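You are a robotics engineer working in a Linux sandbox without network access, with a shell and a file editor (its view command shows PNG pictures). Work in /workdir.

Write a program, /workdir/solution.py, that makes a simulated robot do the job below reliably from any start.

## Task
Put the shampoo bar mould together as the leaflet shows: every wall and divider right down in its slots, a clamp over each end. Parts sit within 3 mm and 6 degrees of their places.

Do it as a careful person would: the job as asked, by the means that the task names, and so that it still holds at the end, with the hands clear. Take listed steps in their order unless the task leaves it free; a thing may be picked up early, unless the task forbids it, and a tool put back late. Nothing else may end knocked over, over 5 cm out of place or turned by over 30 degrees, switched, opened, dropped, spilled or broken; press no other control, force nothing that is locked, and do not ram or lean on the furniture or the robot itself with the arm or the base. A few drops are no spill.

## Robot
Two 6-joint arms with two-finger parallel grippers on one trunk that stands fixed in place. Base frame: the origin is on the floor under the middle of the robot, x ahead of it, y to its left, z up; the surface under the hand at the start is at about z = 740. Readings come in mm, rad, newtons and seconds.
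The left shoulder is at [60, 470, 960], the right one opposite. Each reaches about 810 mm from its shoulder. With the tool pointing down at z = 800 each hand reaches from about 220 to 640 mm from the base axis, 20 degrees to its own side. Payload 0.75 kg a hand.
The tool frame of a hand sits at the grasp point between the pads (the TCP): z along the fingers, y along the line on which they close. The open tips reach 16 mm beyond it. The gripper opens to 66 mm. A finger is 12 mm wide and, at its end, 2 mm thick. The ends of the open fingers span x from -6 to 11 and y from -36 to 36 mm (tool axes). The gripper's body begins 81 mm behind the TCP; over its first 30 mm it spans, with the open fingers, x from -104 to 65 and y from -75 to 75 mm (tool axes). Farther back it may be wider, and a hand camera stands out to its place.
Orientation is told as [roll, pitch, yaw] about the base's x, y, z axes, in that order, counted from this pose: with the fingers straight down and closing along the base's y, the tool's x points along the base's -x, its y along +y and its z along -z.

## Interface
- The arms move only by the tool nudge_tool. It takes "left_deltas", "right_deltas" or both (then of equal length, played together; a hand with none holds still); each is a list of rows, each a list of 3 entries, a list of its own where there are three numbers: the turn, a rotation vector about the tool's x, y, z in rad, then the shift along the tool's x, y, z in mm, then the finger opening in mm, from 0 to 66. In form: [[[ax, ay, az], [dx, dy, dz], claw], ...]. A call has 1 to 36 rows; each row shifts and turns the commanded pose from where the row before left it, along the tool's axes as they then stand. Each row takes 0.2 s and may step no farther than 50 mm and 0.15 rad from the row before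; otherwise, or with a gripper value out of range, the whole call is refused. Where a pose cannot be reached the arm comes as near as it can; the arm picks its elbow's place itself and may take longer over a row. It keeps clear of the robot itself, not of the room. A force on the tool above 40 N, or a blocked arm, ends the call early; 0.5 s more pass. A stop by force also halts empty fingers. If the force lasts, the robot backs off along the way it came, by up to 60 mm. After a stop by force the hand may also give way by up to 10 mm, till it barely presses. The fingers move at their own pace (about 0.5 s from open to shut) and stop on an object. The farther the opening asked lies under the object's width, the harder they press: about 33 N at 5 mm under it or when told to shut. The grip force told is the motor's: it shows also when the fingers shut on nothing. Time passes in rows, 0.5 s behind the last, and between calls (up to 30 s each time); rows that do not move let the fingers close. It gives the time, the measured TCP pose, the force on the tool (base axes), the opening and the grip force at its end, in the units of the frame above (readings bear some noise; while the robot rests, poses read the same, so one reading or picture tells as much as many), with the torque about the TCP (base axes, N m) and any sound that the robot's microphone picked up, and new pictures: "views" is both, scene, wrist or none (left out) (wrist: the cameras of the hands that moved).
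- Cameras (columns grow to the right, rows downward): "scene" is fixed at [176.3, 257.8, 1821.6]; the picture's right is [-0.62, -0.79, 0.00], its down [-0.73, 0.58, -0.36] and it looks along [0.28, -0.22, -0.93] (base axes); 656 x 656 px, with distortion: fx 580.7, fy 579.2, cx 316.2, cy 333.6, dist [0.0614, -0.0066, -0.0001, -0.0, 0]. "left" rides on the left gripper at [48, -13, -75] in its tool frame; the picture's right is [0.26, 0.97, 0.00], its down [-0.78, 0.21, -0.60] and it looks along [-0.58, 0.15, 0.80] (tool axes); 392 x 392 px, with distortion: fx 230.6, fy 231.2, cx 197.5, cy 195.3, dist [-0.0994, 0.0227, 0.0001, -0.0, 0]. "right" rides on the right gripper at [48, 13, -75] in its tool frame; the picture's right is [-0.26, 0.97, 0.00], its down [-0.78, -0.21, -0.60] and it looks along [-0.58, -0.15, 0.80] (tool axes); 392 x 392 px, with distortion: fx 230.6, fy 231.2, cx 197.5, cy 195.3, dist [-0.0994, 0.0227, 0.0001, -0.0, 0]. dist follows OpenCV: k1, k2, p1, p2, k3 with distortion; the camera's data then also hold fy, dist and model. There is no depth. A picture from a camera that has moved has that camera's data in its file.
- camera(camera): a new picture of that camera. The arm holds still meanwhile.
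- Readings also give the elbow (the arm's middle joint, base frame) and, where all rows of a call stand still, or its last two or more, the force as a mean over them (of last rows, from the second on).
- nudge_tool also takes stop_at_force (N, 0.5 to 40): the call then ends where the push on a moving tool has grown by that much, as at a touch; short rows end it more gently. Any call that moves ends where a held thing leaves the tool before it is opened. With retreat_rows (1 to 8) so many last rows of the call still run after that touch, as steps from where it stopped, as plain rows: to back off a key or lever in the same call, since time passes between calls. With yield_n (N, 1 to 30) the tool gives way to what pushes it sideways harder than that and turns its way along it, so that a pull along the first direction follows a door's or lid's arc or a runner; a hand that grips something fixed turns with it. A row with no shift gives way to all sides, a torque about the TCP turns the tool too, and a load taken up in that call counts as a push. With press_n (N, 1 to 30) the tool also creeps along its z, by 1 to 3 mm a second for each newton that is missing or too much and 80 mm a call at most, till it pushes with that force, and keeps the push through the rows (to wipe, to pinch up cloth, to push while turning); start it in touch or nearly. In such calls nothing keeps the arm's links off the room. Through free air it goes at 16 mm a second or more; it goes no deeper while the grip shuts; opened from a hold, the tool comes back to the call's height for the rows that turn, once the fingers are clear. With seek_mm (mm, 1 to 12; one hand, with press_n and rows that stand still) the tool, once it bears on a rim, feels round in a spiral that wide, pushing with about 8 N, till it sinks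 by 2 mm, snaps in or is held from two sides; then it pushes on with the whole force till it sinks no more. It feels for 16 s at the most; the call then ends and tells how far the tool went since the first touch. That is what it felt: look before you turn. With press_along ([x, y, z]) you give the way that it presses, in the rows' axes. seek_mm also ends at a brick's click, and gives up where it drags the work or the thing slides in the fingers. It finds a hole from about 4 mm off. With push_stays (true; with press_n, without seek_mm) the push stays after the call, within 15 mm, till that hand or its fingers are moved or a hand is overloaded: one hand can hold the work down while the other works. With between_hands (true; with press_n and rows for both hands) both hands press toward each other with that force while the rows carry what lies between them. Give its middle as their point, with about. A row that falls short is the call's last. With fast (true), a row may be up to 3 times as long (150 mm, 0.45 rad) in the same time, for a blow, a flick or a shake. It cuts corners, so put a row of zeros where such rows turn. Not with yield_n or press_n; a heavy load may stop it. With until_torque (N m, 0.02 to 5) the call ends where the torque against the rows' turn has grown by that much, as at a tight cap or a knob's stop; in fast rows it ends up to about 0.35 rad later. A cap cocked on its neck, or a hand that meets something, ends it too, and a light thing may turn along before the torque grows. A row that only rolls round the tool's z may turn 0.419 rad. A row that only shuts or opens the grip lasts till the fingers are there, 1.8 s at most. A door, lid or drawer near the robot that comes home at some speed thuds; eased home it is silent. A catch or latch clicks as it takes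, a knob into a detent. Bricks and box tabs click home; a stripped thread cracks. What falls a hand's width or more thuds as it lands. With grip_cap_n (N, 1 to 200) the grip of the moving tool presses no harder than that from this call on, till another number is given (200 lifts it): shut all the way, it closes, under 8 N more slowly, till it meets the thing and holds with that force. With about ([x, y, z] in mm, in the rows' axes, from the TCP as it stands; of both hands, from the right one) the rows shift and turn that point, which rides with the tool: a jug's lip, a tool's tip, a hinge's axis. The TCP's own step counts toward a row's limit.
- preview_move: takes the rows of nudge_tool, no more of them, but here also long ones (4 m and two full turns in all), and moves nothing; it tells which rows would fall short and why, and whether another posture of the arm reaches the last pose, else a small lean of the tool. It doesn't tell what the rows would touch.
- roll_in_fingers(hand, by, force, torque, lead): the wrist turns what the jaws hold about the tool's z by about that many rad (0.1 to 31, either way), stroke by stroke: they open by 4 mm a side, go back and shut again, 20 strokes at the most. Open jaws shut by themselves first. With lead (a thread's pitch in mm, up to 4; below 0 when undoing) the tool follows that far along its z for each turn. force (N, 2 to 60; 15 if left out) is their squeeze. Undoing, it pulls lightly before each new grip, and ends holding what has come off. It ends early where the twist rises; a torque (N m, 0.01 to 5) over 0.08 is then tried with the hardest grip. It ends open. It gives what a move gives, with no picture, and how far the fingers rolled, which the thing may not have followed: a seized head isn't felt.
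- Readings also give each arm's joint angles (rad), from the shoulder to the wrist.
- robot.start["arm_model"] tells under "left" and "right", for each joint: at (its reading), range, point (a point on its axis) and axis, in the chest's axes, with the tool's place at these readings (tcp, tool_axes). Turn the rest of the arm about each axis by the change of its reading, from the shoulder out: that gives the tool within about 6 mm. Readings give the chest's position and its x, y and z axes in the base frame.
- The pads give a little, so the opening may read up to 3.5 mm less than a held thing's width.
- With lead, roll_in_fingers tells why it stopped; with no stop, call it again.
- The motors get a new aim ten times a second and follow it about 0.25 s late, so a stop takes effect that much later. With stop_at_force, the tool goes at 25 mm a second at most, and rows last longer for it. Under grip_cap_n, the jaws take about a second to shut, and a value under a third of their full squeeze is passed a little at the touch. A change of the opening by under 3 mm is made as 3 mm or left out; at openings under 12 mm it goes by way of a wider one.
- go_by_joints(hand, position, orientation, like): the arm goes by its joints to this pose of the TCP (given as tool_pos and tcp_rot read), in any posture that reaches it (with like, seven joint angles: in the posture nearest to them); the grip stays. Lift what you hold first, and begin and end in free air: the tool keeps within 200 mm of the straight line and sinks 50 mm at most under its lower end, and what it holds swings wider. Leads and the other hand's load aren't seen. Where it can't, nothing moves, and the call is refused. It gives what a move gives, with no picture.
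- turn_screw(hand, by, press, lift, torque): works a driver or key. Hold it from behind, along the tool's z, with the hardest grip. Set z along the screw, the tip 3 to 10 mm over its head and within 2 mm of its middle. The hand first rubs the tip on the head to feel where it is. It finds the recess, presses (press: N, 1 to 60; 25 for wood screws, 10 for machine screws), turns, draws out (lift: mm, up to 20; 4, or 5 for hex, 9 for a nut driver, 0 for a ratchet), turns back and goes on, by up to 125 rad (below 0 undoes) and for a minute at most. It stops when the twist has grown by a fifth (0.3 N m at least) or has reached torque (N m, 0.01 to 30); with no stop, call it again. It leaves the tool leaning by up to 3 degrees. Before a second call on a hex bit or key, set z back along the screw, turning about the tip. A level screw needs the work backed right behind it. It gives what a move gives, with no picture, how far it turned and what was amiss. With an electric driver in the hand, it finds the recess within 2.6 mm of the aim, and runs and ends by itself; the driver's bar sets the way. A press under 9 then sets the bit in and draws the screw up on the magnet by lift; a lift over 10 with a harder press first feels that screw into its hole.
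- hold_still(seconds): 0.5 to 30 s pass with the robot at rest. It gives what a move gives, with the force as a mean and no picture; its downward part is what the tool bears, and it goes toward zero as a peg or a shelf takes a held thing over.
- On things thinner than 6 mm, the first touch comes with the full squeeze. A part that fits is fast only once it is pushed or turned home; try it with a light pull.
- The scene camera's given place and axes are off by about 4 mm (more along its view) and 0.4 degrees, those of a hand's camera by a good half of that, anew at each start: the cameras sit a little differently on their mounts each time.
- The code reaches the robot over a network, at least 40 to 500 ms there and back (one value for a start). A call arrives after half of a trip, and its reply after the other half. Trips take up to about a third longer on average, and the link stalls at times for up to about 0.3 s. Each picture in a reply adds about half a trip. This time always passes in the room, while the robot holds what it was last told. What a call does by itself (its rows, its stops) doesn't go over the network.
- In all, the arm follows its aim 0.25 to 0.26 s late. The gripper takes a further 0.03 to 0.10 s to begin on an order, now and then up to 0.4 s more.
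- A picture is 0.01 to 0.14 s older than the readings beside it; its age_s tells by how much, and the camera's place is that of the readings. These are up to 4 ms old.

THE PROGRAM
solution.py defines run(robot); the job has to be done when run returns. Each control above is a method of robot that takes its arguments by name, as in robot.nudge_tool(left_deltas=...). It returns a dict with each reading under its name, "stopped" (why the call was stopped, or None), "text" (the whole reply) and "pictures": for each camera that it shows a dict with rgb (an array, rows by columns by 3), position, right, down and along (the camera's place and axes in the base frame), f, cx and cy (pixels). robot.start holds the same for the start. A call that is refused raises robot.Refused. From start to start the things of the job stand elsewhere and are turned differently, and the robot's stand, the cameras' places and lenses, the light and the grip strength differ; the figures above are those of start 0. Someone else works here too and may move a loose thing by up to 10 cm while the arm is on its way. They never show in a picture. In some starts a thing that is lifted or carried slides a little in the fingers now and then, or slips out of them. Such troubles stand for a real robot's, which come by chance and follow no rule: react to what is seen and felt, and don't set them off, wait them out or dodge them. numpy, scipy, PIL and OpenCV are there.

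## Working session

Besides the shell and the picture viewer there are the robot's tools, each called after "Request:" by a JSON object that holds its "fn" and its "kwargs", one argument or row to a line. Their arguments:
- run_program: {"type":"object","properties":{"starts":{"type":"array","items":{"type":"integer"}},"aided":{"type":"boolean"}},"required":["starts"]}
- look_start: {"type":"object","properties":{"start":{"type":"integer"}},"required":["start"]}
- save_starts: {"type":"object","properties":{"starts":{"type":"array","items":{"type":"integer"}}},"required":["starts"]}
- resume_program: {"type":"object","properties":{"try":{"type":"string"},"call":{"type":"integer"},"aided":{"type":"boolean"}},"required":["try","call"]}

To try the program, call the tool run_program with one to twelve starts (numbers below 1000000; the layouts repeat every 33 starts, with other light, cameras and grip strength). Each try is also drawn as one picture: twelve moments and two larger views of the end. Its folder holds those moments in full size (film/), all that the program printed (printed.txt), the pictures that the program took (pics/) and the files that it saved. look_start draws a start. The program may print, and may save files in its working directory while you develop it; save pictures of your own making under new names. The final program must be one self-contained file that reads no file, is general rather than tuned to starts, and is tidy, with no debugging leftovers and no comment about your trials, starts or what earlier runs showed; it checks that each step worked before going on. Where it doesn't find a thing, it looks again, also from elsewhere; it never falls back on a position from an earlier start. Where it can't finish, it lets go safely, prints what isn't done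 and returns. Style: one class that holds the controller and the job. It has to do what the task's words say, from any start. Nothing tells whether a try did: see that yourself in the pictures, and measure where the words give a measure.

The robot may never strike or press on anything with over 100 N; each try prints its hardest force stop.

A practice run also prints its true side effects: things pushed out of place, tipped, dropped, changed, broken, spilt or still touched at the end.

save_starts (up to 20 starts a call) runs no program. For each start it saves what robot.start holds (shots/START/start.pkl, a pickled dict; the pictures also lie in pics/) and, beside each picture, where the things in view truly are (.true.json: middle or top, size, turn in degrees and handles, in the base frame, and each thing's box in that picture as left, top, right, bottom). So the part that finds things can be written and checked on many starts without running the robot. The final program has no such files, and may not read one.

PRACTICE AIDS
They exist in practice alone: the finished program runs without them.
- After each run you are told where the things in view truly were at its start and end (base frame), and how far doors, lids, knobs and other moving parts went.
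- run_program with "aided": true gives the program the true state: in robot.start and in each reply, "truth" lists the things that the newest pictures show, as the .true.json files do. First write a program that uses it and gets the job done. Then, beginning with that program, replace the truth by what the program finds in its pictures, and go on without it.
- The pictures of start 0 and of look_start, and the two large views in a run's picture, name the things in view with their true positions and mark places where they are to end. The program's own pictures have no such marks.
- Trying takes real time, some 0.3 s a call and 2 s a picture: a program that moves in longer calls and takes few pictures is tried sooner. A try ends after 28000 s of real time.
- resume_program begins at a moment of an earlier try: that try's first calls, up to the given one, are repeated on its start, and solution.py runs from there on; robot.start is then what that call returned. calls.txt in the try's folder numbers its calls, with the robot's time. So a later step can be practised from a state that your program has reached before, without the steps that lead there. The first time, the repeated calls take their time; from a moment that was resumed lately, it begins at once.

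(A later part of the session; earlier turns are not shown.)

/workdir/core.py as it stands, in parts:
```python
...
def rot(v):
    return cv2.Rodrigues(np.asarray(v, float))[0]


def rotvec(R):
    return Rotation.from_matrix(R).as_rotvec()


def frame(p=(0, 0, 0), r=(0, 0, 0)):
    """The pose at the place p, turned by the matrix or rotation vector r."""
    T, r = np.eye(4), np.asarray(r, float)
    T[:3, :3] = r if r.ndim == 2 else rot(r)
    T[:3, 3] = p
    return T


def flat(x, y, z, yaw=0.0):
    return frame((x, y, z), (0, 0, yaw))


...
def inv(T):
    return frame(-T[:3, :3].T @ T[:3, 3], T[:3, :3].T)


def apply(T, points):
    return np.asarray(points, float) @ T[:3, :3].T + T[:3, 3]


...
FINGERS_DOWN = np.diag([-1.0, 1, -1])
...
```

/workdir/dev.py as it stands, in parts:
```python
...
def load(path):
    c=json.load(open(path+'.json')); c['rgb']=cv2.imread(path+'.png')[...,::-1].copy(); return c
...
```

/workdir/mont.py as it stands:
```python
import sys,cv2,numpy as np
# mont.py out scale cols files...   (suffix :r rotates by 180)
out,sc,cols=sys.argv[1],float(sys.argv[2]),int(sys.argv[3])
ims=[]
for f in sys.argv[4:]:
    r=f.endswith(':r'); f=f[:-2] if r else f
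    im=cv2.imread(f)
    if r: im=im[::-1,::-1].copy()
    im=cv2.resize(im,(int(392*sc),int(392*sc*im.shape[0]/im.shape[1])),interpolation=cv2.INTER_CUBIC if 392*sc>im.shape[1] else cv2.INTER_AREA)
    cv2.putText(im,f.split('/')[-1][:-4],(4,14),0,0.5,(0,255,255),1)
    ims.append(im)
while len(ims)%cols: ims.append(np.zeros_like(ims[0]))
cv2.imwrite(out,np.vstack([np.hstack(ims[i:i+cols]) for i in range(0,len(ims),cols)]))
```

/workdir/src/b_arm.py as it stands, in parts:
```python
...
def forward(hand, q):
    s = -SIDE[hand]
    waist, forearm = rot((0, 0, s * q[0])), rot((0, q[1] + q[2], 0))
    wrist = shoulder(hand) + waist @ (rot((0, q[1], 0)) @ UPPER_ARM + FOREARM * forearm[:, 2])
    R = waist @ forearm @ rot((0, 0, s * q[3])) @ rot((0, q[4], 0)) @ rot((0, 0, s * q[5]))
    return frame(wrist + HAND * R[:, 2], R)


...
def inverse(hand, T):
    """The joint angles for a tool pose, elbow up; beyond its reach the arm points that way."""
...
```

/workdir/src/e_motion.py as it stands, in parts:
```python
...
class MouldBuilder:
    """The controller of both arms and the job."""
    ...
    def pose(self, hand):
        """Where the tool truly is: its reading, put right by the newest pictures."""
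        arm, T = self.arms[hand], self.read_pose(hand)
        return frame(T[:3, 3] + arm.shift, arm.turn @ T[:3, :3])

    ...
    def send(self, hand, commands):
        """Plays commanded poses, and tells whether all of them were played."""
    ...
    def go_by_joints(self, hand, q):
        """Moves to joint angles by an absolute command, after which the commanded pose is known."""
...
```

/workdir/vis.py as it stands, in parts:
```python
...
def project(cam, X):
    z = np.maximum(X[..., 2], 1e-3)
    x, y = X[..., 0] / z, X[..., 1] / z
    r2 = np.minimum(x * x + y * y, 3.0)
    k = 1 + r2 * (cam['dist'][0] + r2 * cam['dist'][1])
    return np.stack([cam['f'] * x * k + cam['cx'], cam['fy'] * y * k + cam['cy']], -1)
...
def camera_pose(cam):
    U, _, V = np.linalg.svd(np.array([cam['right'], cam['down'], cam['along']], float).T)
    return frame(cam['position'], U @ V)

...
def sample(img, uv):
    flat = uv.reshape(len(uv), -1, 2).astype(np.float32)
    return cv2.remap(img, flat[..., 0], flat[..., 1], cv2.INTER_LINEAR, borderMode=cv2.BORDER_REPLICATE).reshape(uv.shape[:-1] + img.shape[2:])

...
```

```bash
cd /workdir; cat > an4.py <<'E'
from core import *
import re
f=lambda v:' '.join('%5.1f'%x for x in v)
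lines=[l for l in open('runs/011_start6/printed.txt') if '|dp' in l]
A=rot((0,0,np.radians(-55)))
T=flat(330,30,850,np.radians(-55))@frame(r=(0,-.25,0))@frame(r=FINGERS_DOWN)
i=0
def svd(M):
    U,_,V=np.linalg.svd(M);return U@V
for name,d,n in(('y',[0,1.,0,0,0,0],14),('x',[1.,0,0,0,0,0],14),('rz',[0,0,0,0,0,.002],16),('ry',[0,0,0,0,.002,0],16),('rx',[0,0,0,.002,0,0],16)):
    d=np.array(d,float)
    for k in range(n):
        s=d*(8 if k==0 else 1)
        T=frame(T[:3,3]+A@s[:3],rot(A@s[3:])@T[:3,:3]);R=T[:3,:3]
        p=lines[i].split('|');i+=1
        dp=np.array(p[1].split()[1:],float);dr=np.array(p[2].split()[1:],float)
        e=lambda Q:f(rotvec(Q@R.T)@A*1e3)
        if name in'xy': print(name,k,f(dp),'| round',f((T[:3,3].round()-T[:3,3])@A))
        else: print(name,k,f(dr),'| rotvec',e(rot(rotvec(R).round(2))),'| axes',e(svd(R.round(2))),'| rpy',e(Rotation.from_euler('xyz',Rotation.from_matrix(R@FINGERS_DOWN).as_euler('xyz').round(2)).as_matrix()@FINGERS_DOWN))
E
python an4.py
```

```text
y 0  -5.5   0.1 -18.2 | round  -0.1   0.6   0.0
y 1  -5.7  -0.5 -18.5 | round  -0.1  -0.4   0.0
y 2  -5.5  -1.1 -18.1 | round  -0.3  -0.0   0.0
y 3  -5.5  -0.7 -17.9 | round   0.2  -0.2   0.0
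y 4  -5.3  -0.6 -17.4 | round   0.0   0.2   0.0
y 5  -5.2  -0.8 -17.5 | round   0.6   0.0   0.0
y 6  -5.2  -0.7 -17.3 | round  -0.2  -0.4   0.0
y 7  -5.2  -1.6 -17.2 | round  -0.5  -0.0   0.0
y 8  -5.2  -1.0 -17.1 | round   0.1  -0.2   0.0
y 9  -5.2  -1.1 -17.1 | round  -0.2   0.2   0.0
y 10  -5.2  -1.2 -16.9 | round   0.4   0.0   0.0
y 11  -5.2  -1.0 -16.8 | round   0.2   0.4   0.0
y 12  -5.2  -1.7 -16.7 | round   0.2  -0.6   0.0
y 13  -4.8  -0.5 -16.5 | round  -0.1  -0.2   0.0
x 0  -6.3  -0.7  -8.9 | round   0.5  -0.1   0.0
x 1  -5.0  -0.8  -6.6 | round  -0.5  -0.1   0.0
x 2  -4.7  -0.8  -6.8 | round  -0.1   0.1   0.0
x 3  -4.6  -0.7  -7.0 | round   0.3   0.4   0.0
x 4  -5.0  -0.5  -7.1 | round   0.1  -0.2   0.0
x 5  -4.6  -0.8  -7.3 | round   0.5   0.1   0.0
x 6  -5.4  -0.7  -7.3 | round  -0.5   0.1   0.0
x 7  -5.3  -0.8  -7.6 | round  -0.1   0.3   0.0
x 8  -5.4  -0.7  -7.0 | round  -0.3  -0.3   0.0
x 9  -5.2  -0.9  -7.6 | round   0.1  -0.0   0.0
x 10  -5.1  -0.7  -7.0 | round   0.5   0.2   0.0
x 11  -4.9  -0.8  -6.3 | round   0.3  -0.4   0.0
x 12  -4.6  -0.6  -6.6 | round  -0.1   0.5   0.0
x 13  -5.1  -0.5  -6.9 | round  -0.3  -0.1   0.0
rz 0  -2.2  17.0  -4.5 | rotvec  -3.4   0.5   3.9 | axes   1.5  -2.7   3.8 | rpy   0.0  -0.0   3.9
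rz 1  -2.2  17.0  -6.5 | rotvec  -3.4   0.5   1.9 | axes   1.6  -2.7   1.8 | rpy   0.0  -0.0   1.9
rz 2   0.7  16.0  -0.8 | rotvec  -3.4   0.5  -0.1 | axes   1.6  -2.7  -0.2 | rpy   0.0  -0.0  -0.1
rz 3   0.6  16.0  -2.8 | rotvec  -3.4   0.5  -2.1 | axes   1.6  -2.7  -2.2 | rpy   0.0  -0.0  -2.1
rz 4   2.6  16.1  -4.3 | rotvec  -2.2  -3.6   2.2 | axes   1.6  -2.7  -4.2 | rpy   0.0  -0.0  -4.1
rz 5   2.6  16.1  -6.3 | rotvec   4.0  -0.9   1.0 | axes   0.6  -2.0   0.7 | rpy  -0.0   0.0   3.9
rz 6   1.4  21.0  -0.6 | rotvec   4.0  -0.9  -1.0 | axes   0.6  -2.0   2.7 | rpy  -0.0   0.0   1.9
rz 7   1.3  21.0  -2.6 | rotvec   4.0  -0.9  -3.0 | axes   0.6  -2.0   0.7 | rpy  -0.0   0.0  -0.1
rz 8   1.3  21.0  -4.6 | rotvec   0.9   3.1   3.8 | axes   0.6  -2.0  -1.3 | rpy  -0.0  -0.0  -2.1
rz 9  -0.5  15.0   0.9 | rotvec   0.9   3.1   1.8 | axes  -0.1  -3.0  -0.4 | rpy  -0.0  -0.0  -4.1
rz 10  -0.5  15.0  -1.1 | rotvec   0.9   3.1  -0.2 | axes  -0.1  -3.0  -2.4 | rpy  -0.0  -0.0   3.9
rz 11  -0.5  15.0  -3.1 | rotvec   0.9   3.1  -2.2 | axes  -1.2  -2.3  -0.5 | rpy  -0.0  -0.0   1.9
rz 12  -0.6  15.0  -5.1 | rotvec   2.1  -0.9   2.1 | axes  -1.2  -2.3   1.4 | rpy  -0.0  -0.0  -0.1
rz 13  -2.8  20.9  -0.5 | rotvec   2.1  -0.9   0.1 | axes  -1.2  -2.3   2.5 | rpy  -0.0   0.0  -2.1
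rz 14  -2.8  20.9  -2.5 | rotvec   2.1  -0.9  -1.9 | axes  -1.1  -2.3   0.5 | rpy  -0.0   0.0  -4.1
rz 15  -2.9  20.9  -4.5 | rotvec   2.1  -0.9  -3.9 | axes  -1.1  -2.3  -1.5 | rpy  -0.0   0.0   3.9
ry 0   3.3  18.2  -2.9 | rotvec  -0.5   1.9   1.9 | axes  -0.0   2.2  -1.0 | rpy  -0.9   4.0   3.9
ry 1   3.3  18.2  -2.9 | rotvec  -0.5  -0.1   1.9 | axes  -0.0   0.2  -1.0 | rpy  -0.9   2.0   3.9
ry 2   3.3  14.2  -2.9 | rotvec  -0.5  -2.1   1.9 | axes  -0.0  -1.8  -1.0 | rpy  -0.9  -0.0   3.9
ry 3   3.1  17.2  -3.0 | rotvec  -0.5  -4.1   1.9 | axes  -0.0  -3.8  -1.0 | rpy  -0.9  -2.0   3.9
ry 4   3.1  15.2  -3.0 | rotvec  -1.8  -2.1  -4.3 | axes  -0.3  -0.9  -1.0 | rpy  -0.9  -4.0   3.9
ry 5   3.1  13.2  -3.0 | rotvec  -0.1   6.7  -1.0 | axes  -1.2  -1.2   2.9 | rpy  -1.4   4.0   3.9
ry 6   2.8  18.2  -1.0 | rotvec  -0.1   4.7  -1.0 | axes   1.6   0.8   3.5 | rpy  -1.4   2.0   4.0
ry 7   2.8  16.2  -1.0 | rotvec  -0.1   2.7  -1.0 | axes  -2.4   1.6   2.7 | rpy  -1.4  -0.0   4.0
ry 8   2.8  14.2  -1.0 | rotvec  -0.1   0.7  -1.0 | axes  -2.4  -0.4   2.7 | rpy  -1.4  -2.0   4.0
ry 9   4.5  17.3  -0.6 | rotvec  -0.1  -1.3  -1.0 | axes  -2.6   2.5   2.7 | rpy  -1.4  -4.0   4.0
ry 10   4.5  15.3  -0.6 | rotvec  -0.1  -3.3  -1.0 | axes  -2.6   0.5   2.7 | rpy  -1.8   4.0   4.0
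ry 11   4.5  13.3  -0.6 | rotvec  -0.1  -5.3  -1.0 | axes  -2.6  -1.5   2.7 | rpy  -1.8   2.0   4.0
ry 12   4.3  16.3  -0.6 | rotvec   1.6   3.5   2.2 | axes   0.2   0.5   3.3 | rpy  -1.8  -0.0   4.0
ry 13   4.3  14.3  -0.6 | rotvec   1.6   1.5   2.2 | axes   0.8  -0.7   0.4 | rpy  -1.8  -2.0   4.0
ry 14   4.3  12.3  -0.6 | rotvec   1.6  -0.5   2.2 | axes   0.6   2.2   0.3 | rpy  -1.8  -4.0   4.0
ry 15   4.0  16.2  -0.6 | rotvec   1.6  -2.5   2.2 | axes   0.6   0.2   0.3 | rpy  -2.3   3.9   4.0
rx 0  -2.3  19.7   1.4 | rotvec   2.1  -4.7   0.8 | axes   2.2   1.3  -2.1 | rpy   1.3   4.8  -2.0
rx 1  -2.4  21.8  -0.1 | rotvec   0.1  -4.7   0.8 | axes   0.2   1.3  -2.1 | rpy  -0.7   4.8  -2.0
rx 2  -0.4  19.9   0.6 | rotvec   4.2  -1.7   1.5 | axes  -1.8   1.3  -2.1 | rpy  -2.7   4.8  -2.0
rx 3  -2.4  19.9   0.7 | rotvec   2.2  -1.7   1.5 | axes  -3.8   1.3  -2.1 | rpy  -4.7   4.8  -1.9
rx 4   0.5  20.1   1.7 | rotvec   0.2  -1.7   1.5 | axes  -0.8   1.5  -2.1 | rpy   3.5  -4.8   0.1
rx 5  -1.5  20.1   1.7 | rotvec  -1.8  -1.7   1.5 | axes   4.0   2.7  -0.7 | rpy   1.5  -4.8   0.1
rx 6   1.5  18.3   2.7 | rotvec   2.2   1.2   2.2 | axes   2.0   2.7  -0.7 | rpy  -0.5  -4.8   0.1
rx 7  -0.5  18.3   2.7 | rotvec   0.2   1.2   2.2 | axes   0.0   2.7  -0.7 | rpy  -2.5  -4.8   0.1
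rx 8  -2.5  18.3   2.7 | rotvec  -1.8   1.2   2.2 | axes  -2.0   2.7  -0.7 | rpy  -4.5  -4.8   0.1
rx 9  -0.6  18.5   5.5 | rotvec  -3.8   1.2   2.2 | axes   1.0   2.9  -0.7 | rpy   3.3  -4.4   2.1
rx 10  -2.6  18.5   3.5 | rotvec   4.7  -3.6   0.1 | axes  -1.0   2.9  -0.7 | rpy   1.3  -4.4   2.1
rx 11   0.3  18.7   4.5 | rotvec   2.7  -3.6   0.1 | axes   1.0   0.1   0.0 | rpy  -0.7  -4.4   2.1
rx 12  -1.7  18.6   4.5 | rotvec   0.7  -3.6   0.1 | axes  -1.0   0.1   0.0 | rpy  -2.7  -4.4   2.1
rx 13  -3.7  18.6   4.6 | rotvec  -1.3  -3.7   0.1 | axes  -3.0   0.1   0.0 | rpy   5.0  -4.0   4.2
rx 14  -1.7  17.8   5.3 | rotvec   2.7  -0.6   0.8 | axes   2.8   4.3   0.8 | rpy   3.0  -4.0   4.2
rx 15  -4.7  16.8   3.2 | rotvec   0.7  -0.6   0.8 | axes   0.8   4.3   0.8 | rpy   1.0  -4.0   4.2
```

```bash
cd /workdir; cat src/a_geom.py src/b_arm.py src/e_motion.py > solution.py; cat >> solution.py <<'E'
def run(robot):
    f=lambda v:' '.join('%5.1f'%x for x in v)
    m=MouldBuilder(robot);h='left';A=rot((0,0,np.radians(-55)))
    T0=flat(330,30,850,np.radians(-55))@frame(r=(0,-.25,0))@frame(r=FINGERS_DOWN)
    def rep(tag,C):
        M=m.pose(h);r=m.reading;qr=np.array(r[h+'_joint angles'])[[0,1,3,4,5,6]]
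        print('%5s'%tag,'|dp',f((M[:3,3]-C[:3,3])@A),'|dr',f(rotvec(M[:3,:3]@C[:3,:3].T)@A*1e3),'|c-r',f((inverse(h,C)-qr)*1e3),'|c-m',f((inverse(h,C)-inverse(h,M))*1e3))
    m.go_by_joints(h,inverse(h,T0))
    back=np.array([-15,-45,30,-30,-30,-30])*1e-3
    for name,d,n in(('same',[0,0,0,0,0,0],4),('rz',[0,0,0,0,0,.0015],12),('ry',[0,0,0,0,.0015,0],10),('y',[0,.25,0,0,0,0],10)):
        d=np.array(d,float)
        for k in range(n):
            s=d*k
            T=frame(T0[:3,3]+A@s[:3],rot(A@s[3:])@T0[:3,:3]);q=inverse(h,T)
            m.send(h,[forward(h,q+back*a) for a in (1,1,1,.75,.5,.25,0)]);rep(name+str(k),T)
E
```

```text
(no output)
```

Request:
{"fn": "run_program", "kwargs": {
  "starts": [6],
  "aided": true
}}

```text
start 6: the program ran to its end; ended at 78 s after 37 calls; force stops 0; side effects: none; picture: runs/012_start6/film.png
truly, at the start (base frame, mm): mould base middle [521.0, -43.0, 752.0], turned -86.0 degrees; mould side middle [520.0, 275.0, 780.0], turned -90.0 degrees; mould end middle [657.0, -275.0, 774.0], turned -90.0 degrees; mould clamp middle [415.0, -326.0, 763.0], turned -92.0 degrees; mould side middle [585.0, 275.0, 780.0], turned -90.0 degrees; mould end middle [657.0, -419.0, 774.0], turned -90.0 degrees; mould clamp middle [365.0, 267.0, 763.0], turned -59.0 degrees; long divider middle [655.0, 275.0, 774.0], turned -90.0 degrees; short divider middle [522.0, -275.0, 780.0], turned -90.0 degrees; short divider middle [522.0, -419.0, 780.0], turned -90.0 degrees; short divider middle [587.0, -275.0, 780.0], turned -90.0 degrees; short divider middle [587.0, -419.0, 780.0], turned -90.0 degrees; parts board middle [557.0, -347.0, 759.0], turned -90.0 degrees; parts board middle [555.0, 275.0, 759.0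], turned -90.0 degrees
truly, at the end (base frame, mm): mould base middle [521.0, -43.0, 752.0], turned -86.0 degrees; mould side middle [520.0, 275.0, 780.0], turned -90.0 degrees; mould end middle [657.0, -275.0, 774.0], turned -90.0 degrees; mould clamp middle [415.0, -326.0, 763.0], turned -92.0 degrees; mould side middle [585.0, 275.0, 780.0], turned -90.0 degrees; mould end middle [657.0, -419.0, 774.0], turned -90.0 degrees; mould clamp middle [365.0, 267.0, 763.0], turned -59.0 degrees; long divider middle [655.0, 275.0, 774.0], turned -90.0 degrees; short divider middle [522.0, -275.0, 780.0], turned -90.0 degrees; short divider middle [522.0, -419.0, 780.0], turned -90.0 degrees; short divider middle [587.0, -275.0, 780.0], turned -90.0 degrees; short divider middle [587.0, -419.0, 780.0], turned -90.0 degrees; parts board middle [555.0, 275.0, 759.0], turned -90.0 degrees; parts board middle [557.0, -347.0, 759.0], turned -90.0 degrees
p  -5.3   1.6  -6.6 |dr   4.9  14.5  -1.9 |c-r   1.8  -3.2 -17.7   3.6   4.6   3.1 |c-m   1.3  -2.2 -18.6   4.3   6.1   1.0
  ry2 |dp  -5.4   2.1  -6.8 |dr   6.8  11.0  -1.4 |c-r   1.7  -0.4 -23.2   5.8  10.9   0.9 |c-m   1.3  -0.7 -22.8   7.5  12.1  -1.3
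  ry3 |dp  -5.1   2.6  -6.5 |dr   4.9  13.5  -5.9 |c-r   3.7  -1.7 -17.8   2.0   6.3   9.7 |c-m   3.8  -1.9 -19.0   2.4   7.3   8.6
  ry4 |dp  -5.0   2.3  -6.6 |dr   6.8  13.0  -3.4 |c-r   1.6  -2.0 -17.4   6.1   4.6   4.5 |c-m   2.0  -2.3 -18.7   6.3   7.7   2.3
  ry5 |dp  -4.8   2.2  -6.8 |dr   2.0  13.5  -1.6 |c-r   3.6  -3.2 -17.0  -0.7   7.0   7.3 |c-m   3.7  -3.3 -17.7  -0.1   7.5   5.3
  ry6 |dp  -4.8   2.7  -6.9 |dr   2.0  14.0  -4.6 |c-r   5.6  -2.5 -16.6  -0.5   6.3  11.1 |c-m   5.2  -3.6 -17.3  -1.5   7.1  10.7
  ry7 |dp  -4.9   2.2  -7.2 |dr   4.9  14.5   1.1 |c-r   1.5  -3.7 -18.2   4.7   6.6  -0.0 |c-m   2.3  -4.3 -17.3   4.9   6.8  -1.3
  ry8 |dp  -5.4   1.6  -7.2 |dr   2.9  15.0   4.6 |c-r   0.5  -3.0 -18.8   4.9   5.0  -5.2 |c-m   1.3  -3.3 -19.0   3.6   7.0  -5.3
  ry9 |dp  -5.6   1.5  -7.1 |dr   4.9  13.5  -0.9 |c-r   0.4  -2.2 -21.4   5.1   7.3  -1.4 |c-m   0.8  -1.8 -21.5   4.9   9.5  -0.9
   y0 |dp  -5.4   2.4  -7.3 |dr   2.9  13.0   0.7 |c-r   1.8  -1.9 -21.1   3.4   9.2   1.3 |c-m   3.5  -2.3 -21.4   2.0  10.6   1.7
   y1 |dp  -5.6   2.4  -7.8 |dr   2.9  15.0   0.7 |c-r   3.3  -4.0 -21.0   1.5   9.2   0.6 |c-m   3.6  -3.6 -20.7   1.8   9.2   1.9
   y2 |dp  -5.1   2.5  -7.1 |dr   4.9  16.0  -5.9 |c-r   2.7  -4.0 -17.9   1.7   4.1   7.0 |c-m   3.6  -4.2 -16.8   2.2   4.9   8.5
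   y3 |dp  -5.5   1.5  -6.9 |dr   6.9  20.0  -3.4 |c-r   0.2  -4.1 -15.8   5.9  -0.9   1.3 |c-m   0.5  -5.0 -13.9   6.1  -1.5   1.0
   y4 |dp  -5.6   2.0  -7.1 |dr   6.8  16.0   1.6 |c-r   1.7  -4.1 -17.7   8.1   2.0  -4.3 |c-m   1.0  -3.1 -18.7   8.0   5.3  -4.7
   y5 |dp  -5.4   2.3  -7.0 |dr   6.8  13.0  -3.4 |c-r   1.1  -0.1 -20.6   6.3   9.0   4.1 |c-m   2.1  -1.8 -21.3   6.4   9.7   2.2
   y6 |dp  -5.4   2.0  -6.9 |dr   6.9  20.0  -3.4 |c-r   2.6  -5.2 -13.6   4.4  -1.0   4.4 |c-m   1.6  -5.3 -13.3   5.8  -1.7   2.3
   y7 |dp  -5.5   1.7  -7.1 |dr   4.9  18.0  -0.9 |c-r   2.1  -4.2 -15.5   4.6   1.9   0.8 |c-m   1.5  -4.3 -16.3   4.3   2.3   0.3
   y8 |dp  -5.8   1.7  -7.2 |dr   6.8  15.0   0.6 |c-r  -0.5  -2.3 -22.4   8.8   6.9  -3.9 |c-m   0.4  -2.1 -21.0   8.1   7.7  -4.5
   y9 |dp  -5.8   1.5  -7.3 |dr   2.9  14.0   0.7 |c-r   1.0  -2.3 -22.3   3.0   8.8  -2.5 |c-m   1.4  -1.7 -22.3   2.7   9.9  -0.7
```

```bash
cd /workdir; head -22 $(ls -d runs/* | tail -1)/printed.txt
```

```text
same0 |dp  -5.4   2.1  -6.5 |dr   2.9  21.0  -2.4 |c-r   1.8  -4.9 -11.1   0.4  -4.8   7.3 |c-m   3.3  -4.9 -12.4   0.2  -3.8   5.8
same1 |dp  -5.6   1.8  -6.8 |dr   4.9  15.0  -0.9 |c-r   1.8  -3.9 -18.1   5.4   4.2   0.3 |c-m   1.6  -2.1 -19.6   4.5   6.4   0.1
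same2 |dp  -4.9   2.1  -6.1 |dr   2.9  14.0   0.7 |c-r   1.8  -3.9 -16.1   3.4   4.2   1.3 |c-m   2.9  -2.3 -16.7   2.0   4.8   1.2
same3 |dp  -5.0   0.9  -7.2 |dr   4.9  18.0   1.1 |c-r   0.8  -6.9 -13.1   5.4  -0.8  -1.7 |c-m  -0.4  -6.1 -13.4   5.4   1.1  -4.3
  rz0 |dp  -5.6   2.3  -7.2 |dr   4.9  15.0  -0.9 |c-r   3.8  -1.9 -20.1   3.4   7.2   3.3 |c-m   2.7  -2.6 -20.1   4.2   7.5   1.4
  rz1 |dp  -5.4   2.3  -6.7 |dr   1.9  13.0  -3.1 |c-r   4.0  -1.9 -20.1  -0.2   7.3   9.2 |c-m   4.1  -1.1 -21.3  -0.7   9.4   7.6
  rz2 |dp  -4.7   2.0  -7.3 |dr   4.8  18.0  -1.9 |c-r   2.1  -4.9 -13.1   2.3   0.3   2.2 |c-m   2.2  -6.8 -12.6   3.5   1.1   2.4
  rz3 |dp  -5.2   2.0  -6.5 |dr   3.8  16.0   0.4 |c-r   2.3  -3.9 -16.2   1.7   0.4   2.2 |c-m   2.4  -3.2 -16.3   3.1   3.2   0.5
  rz4 |dp  -4.5   2.8  -6.6 |dr   6.7  20.0  -4.4 |c-r   4.4  -6.8  -9.2   3.1  -4.6   8.2 |c-m   3.5  -7.1  -9.0   4.5  -4.2   6.0
  rz5 |dp  -5.3   2.2  -6.0 |dr   1.8  14.0  -0.1 |c-r   4.6  -1.8 -18.2  -1.4   2.5   6.2 |c-m   3.7  -0.9 -18.7   0.1   5.6   3.7
  rz6 |dp  -4.8   2.2  -7.0 |dr   3.8  16.0  -1.1 |c-r   2.8  -4.8 -14.2   2.0   2.5   5.2 |c-m   3.1  -5.1 -14.8   2.3   3.7   3.1
  rz7 |dp  -5.1   2.1  -7.4 |dr   2.8  14.0  -4.8 |c-r   2.9  -4.8 -16.3  -0.5   6.6   8.2 |c-m   3.5  -3.7 -19.1  -0.0   8.8   8.4
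  rz8 |dp  -5.4   2.3  -7.4 |dr   4.6  20.0  -1.9 |c-r   2.1  -4.8 -13.3   2.9  -0.4   3.2 |c-m   2.9  -6.0 -13.9   2.8  -0.3   3.6
  rz9 |dp  -5.3   2.2  -7.1 |dr   8.5  20.1  -2.4 |c-r   2.2  -4.8 -13.3   7.3  -0.3   2.1 |c-m   1.3  -5.9 -13.0   8.2  -1.7  -0.3
 rz10 |dp  -5.1   1.8  -6.1 |dr   4.6  20.1  -2.9 |c-r   2.4  -4.7 -11.4   2.8  -4.3   4.1 |c-m   2.1  -4.8 -11.1   2.6  -4.3   4.0
 rz11 |dp  -5.5   1.9  -6.4 |dr   2.6  16.0   2.1 |c-r   2.5  -1.7 -18.4   2.2   2.8   1.1 |c-m   2.4  -2.0 -17.9   2.1   3.8  -0.9
  ry0 |dp  -4.9   1.9  -6.6 |dr   2.0  16.0  -1.6 |c-r   3.8  -4.9 -14.1  -1.6   2.2   7.3 |c-m   3.3  -4.1 -15.0  -0.3   3.1   5.1
  ry1 |dp  -5.3   1.6  -6.6 |dr   4.9  14.5  -1.9 |c-r   1.8  -3.2 -17.7   3.6   4.6   3.1 |c-m   1.3  -2.2 -18.6   4.3   6.1   1.0
  ry2 |dp  -5.4   2.1  -6.8 |dr   6.8  11.0  -1.4 |c-r   1.7  -0.4 -23.2   5.8  10.9   0.9 |c-m   1.3  -0.7 -22.8   7.5  12.1  -1.3
  ry3 |dp  -5.1   2.6  -6.5 |dr   4.9  13.5  -5.9 |c-r   3.7  -1.7 -17.8   2.0   6.3   9.7 |c-m   3.8  -1.9 -19.0   2.4   7.3   8.6
  ry4 |dp  -5.0   2.3  -6.6 |dr   6.8  13.0  -3.4 |c-r   1.6  -2.0 -17.4   6.1   4.6   4.5 |c-m   2.0  -2.3 -18.7   6.3   7.7   2.3
  ry5 |dp  -4.8   2.2  -6.8 |dr   2.0  13.5  -1.6 |c-r   3.6  -3.2 -17.0  -0.7   7.0   7.3 |c-m   3.7  -3.3 -17.7  -0.1   7.5   5.3
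```

```bash
cd /workdir
python mont.py v/a.png 1.3 3 runs/006_start4/pics/003_scene.png runs/007_start5/pics/063_scene.png shots/19/pics/000_scene.png shots/9/pics/000_scene.png shots/3/pics/000_scene.png shots/10/pics/000_scene.png; grep -h -o '"name": "leaflet"[^}]*' shots/*/pics/*.true.json | sort | uniq | head
```

```text
"name": "leaflet", "centre": [820.0, 125.0, 873.0], "size": [420.0, 193.0, 265.0], "yaw": -90.0, "tilt": 0, "foot_top_z": [740.0, 1005.0], "box": [-8, 218, 207, 401]
"name": "leaflet", "centre": [820.0, 125.0, 873.0], "size": [420.0, 193.0, 265.0], "yaw": -90.0, "tilt": 0, "foot_top_z": [740.0, 1005.0], "box": [22, 86, 287, 322]
"name": "leaflet", "centre": [820.0, 125.0, 873.0], "size": [420.0, 193.0, 265.0], "yaw": -90.0, "tilt": 0, "foot_top_z": [740.0, 1005.0], "box": [245, 207, 403, 381]
```

View /workdir/v/a.png

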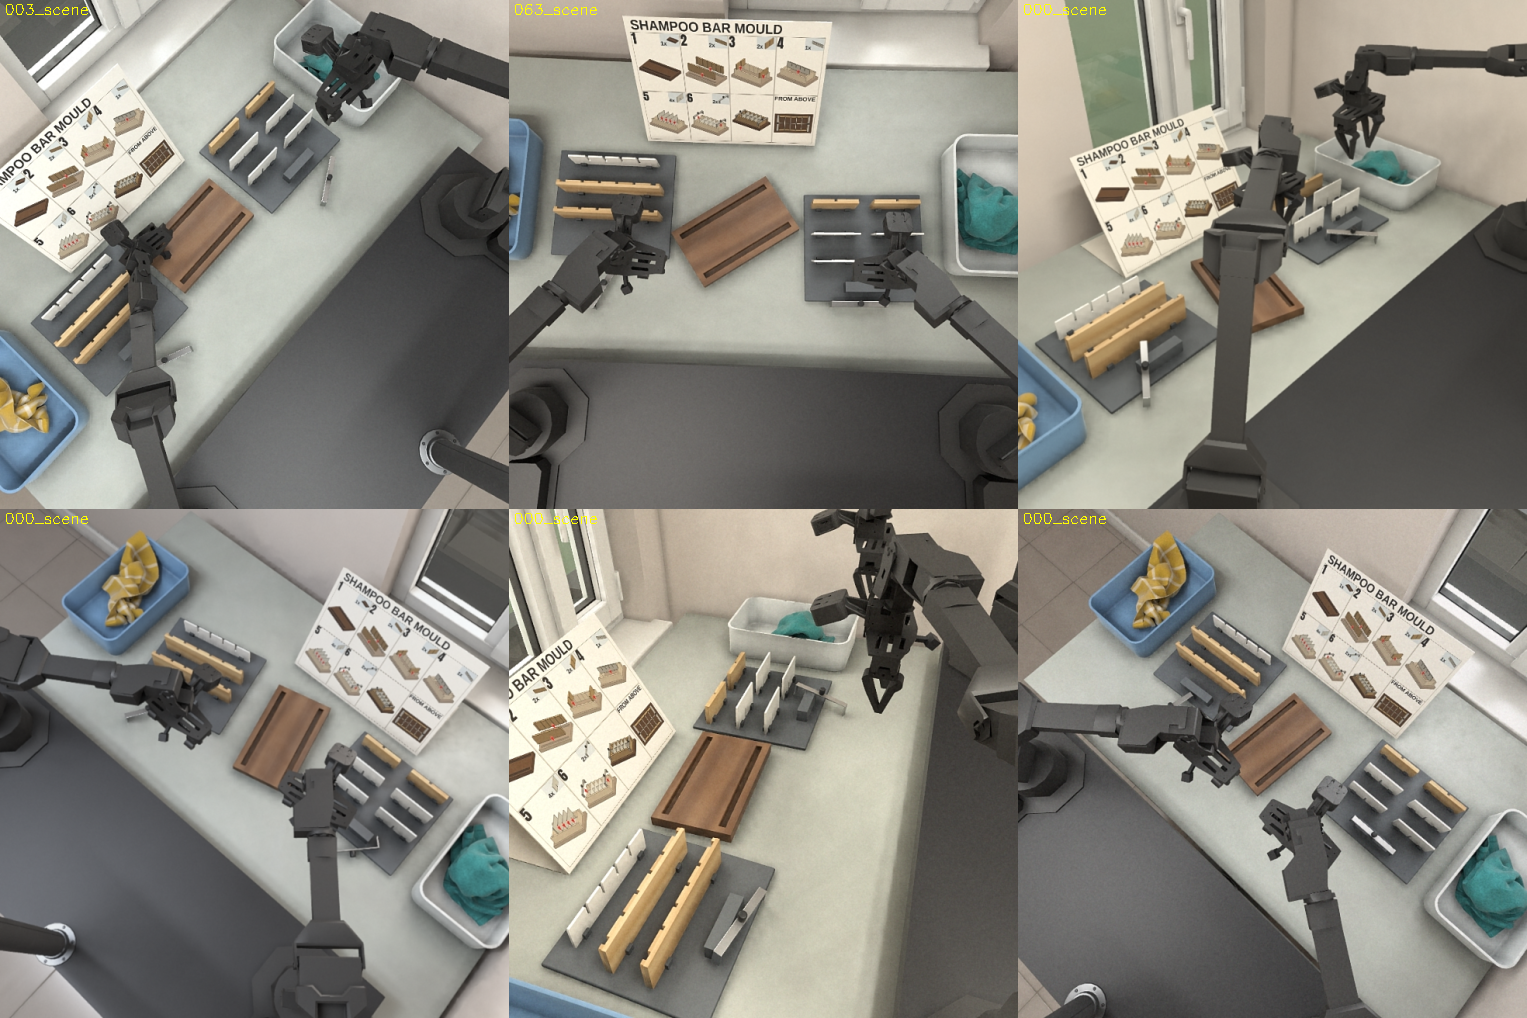

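```bash
cd /workdir; python - <<'E'
from dev import *
for s in (5,19,9,3,14,31,1,4,10):
    cam=load(f'shots/{s}/pics/000_scene');Tc=camera_pose(cam)
    out=[]
    for y in(-100,-50,0,50,100):
        xs=np.arange(0,330.);X=np.c_[xs,np.full(len(xs),y),np.full(len(xs),740)]
        uv=project(cam,apply(inv(Tc),X));v=sample(cam['rgb'].astype(np.float32),uv[None])[0].mean(1)
        g=v[4:]-v[:-4];out.append(int(xs[g.argmax()+2]))
    print(s,Tc[:3,3],out)
E
```

```text
5 [ 250.6   21.4 1873. ] [171, 198, 196, 325, 223]
19 [-273.6  762.4 1655.4] [236, 236, 235, 236, 235]
9 [   8.8 -361.7 2130.6] [196, 196, 197, 197, 198]
3 [ 251.5  748.3 1495.9] [164, 201, 201, 201, 202]
14 [ -12.5 -105.9 2169.6] [200, 202, 201, 201, 202]
31 [  92.3 -300.1 2169.3] [198, 197, 196, 197, 196]
1 [ 258.9 -153.3 1866.3] [179, 209, 208, 206, 204]
4 [ 224.   137.  1858.8] [323, 238, 322, 221, 204]
10 [ 236.  -109.1 1853.1] [186, 185, 185, 186, 186]
```

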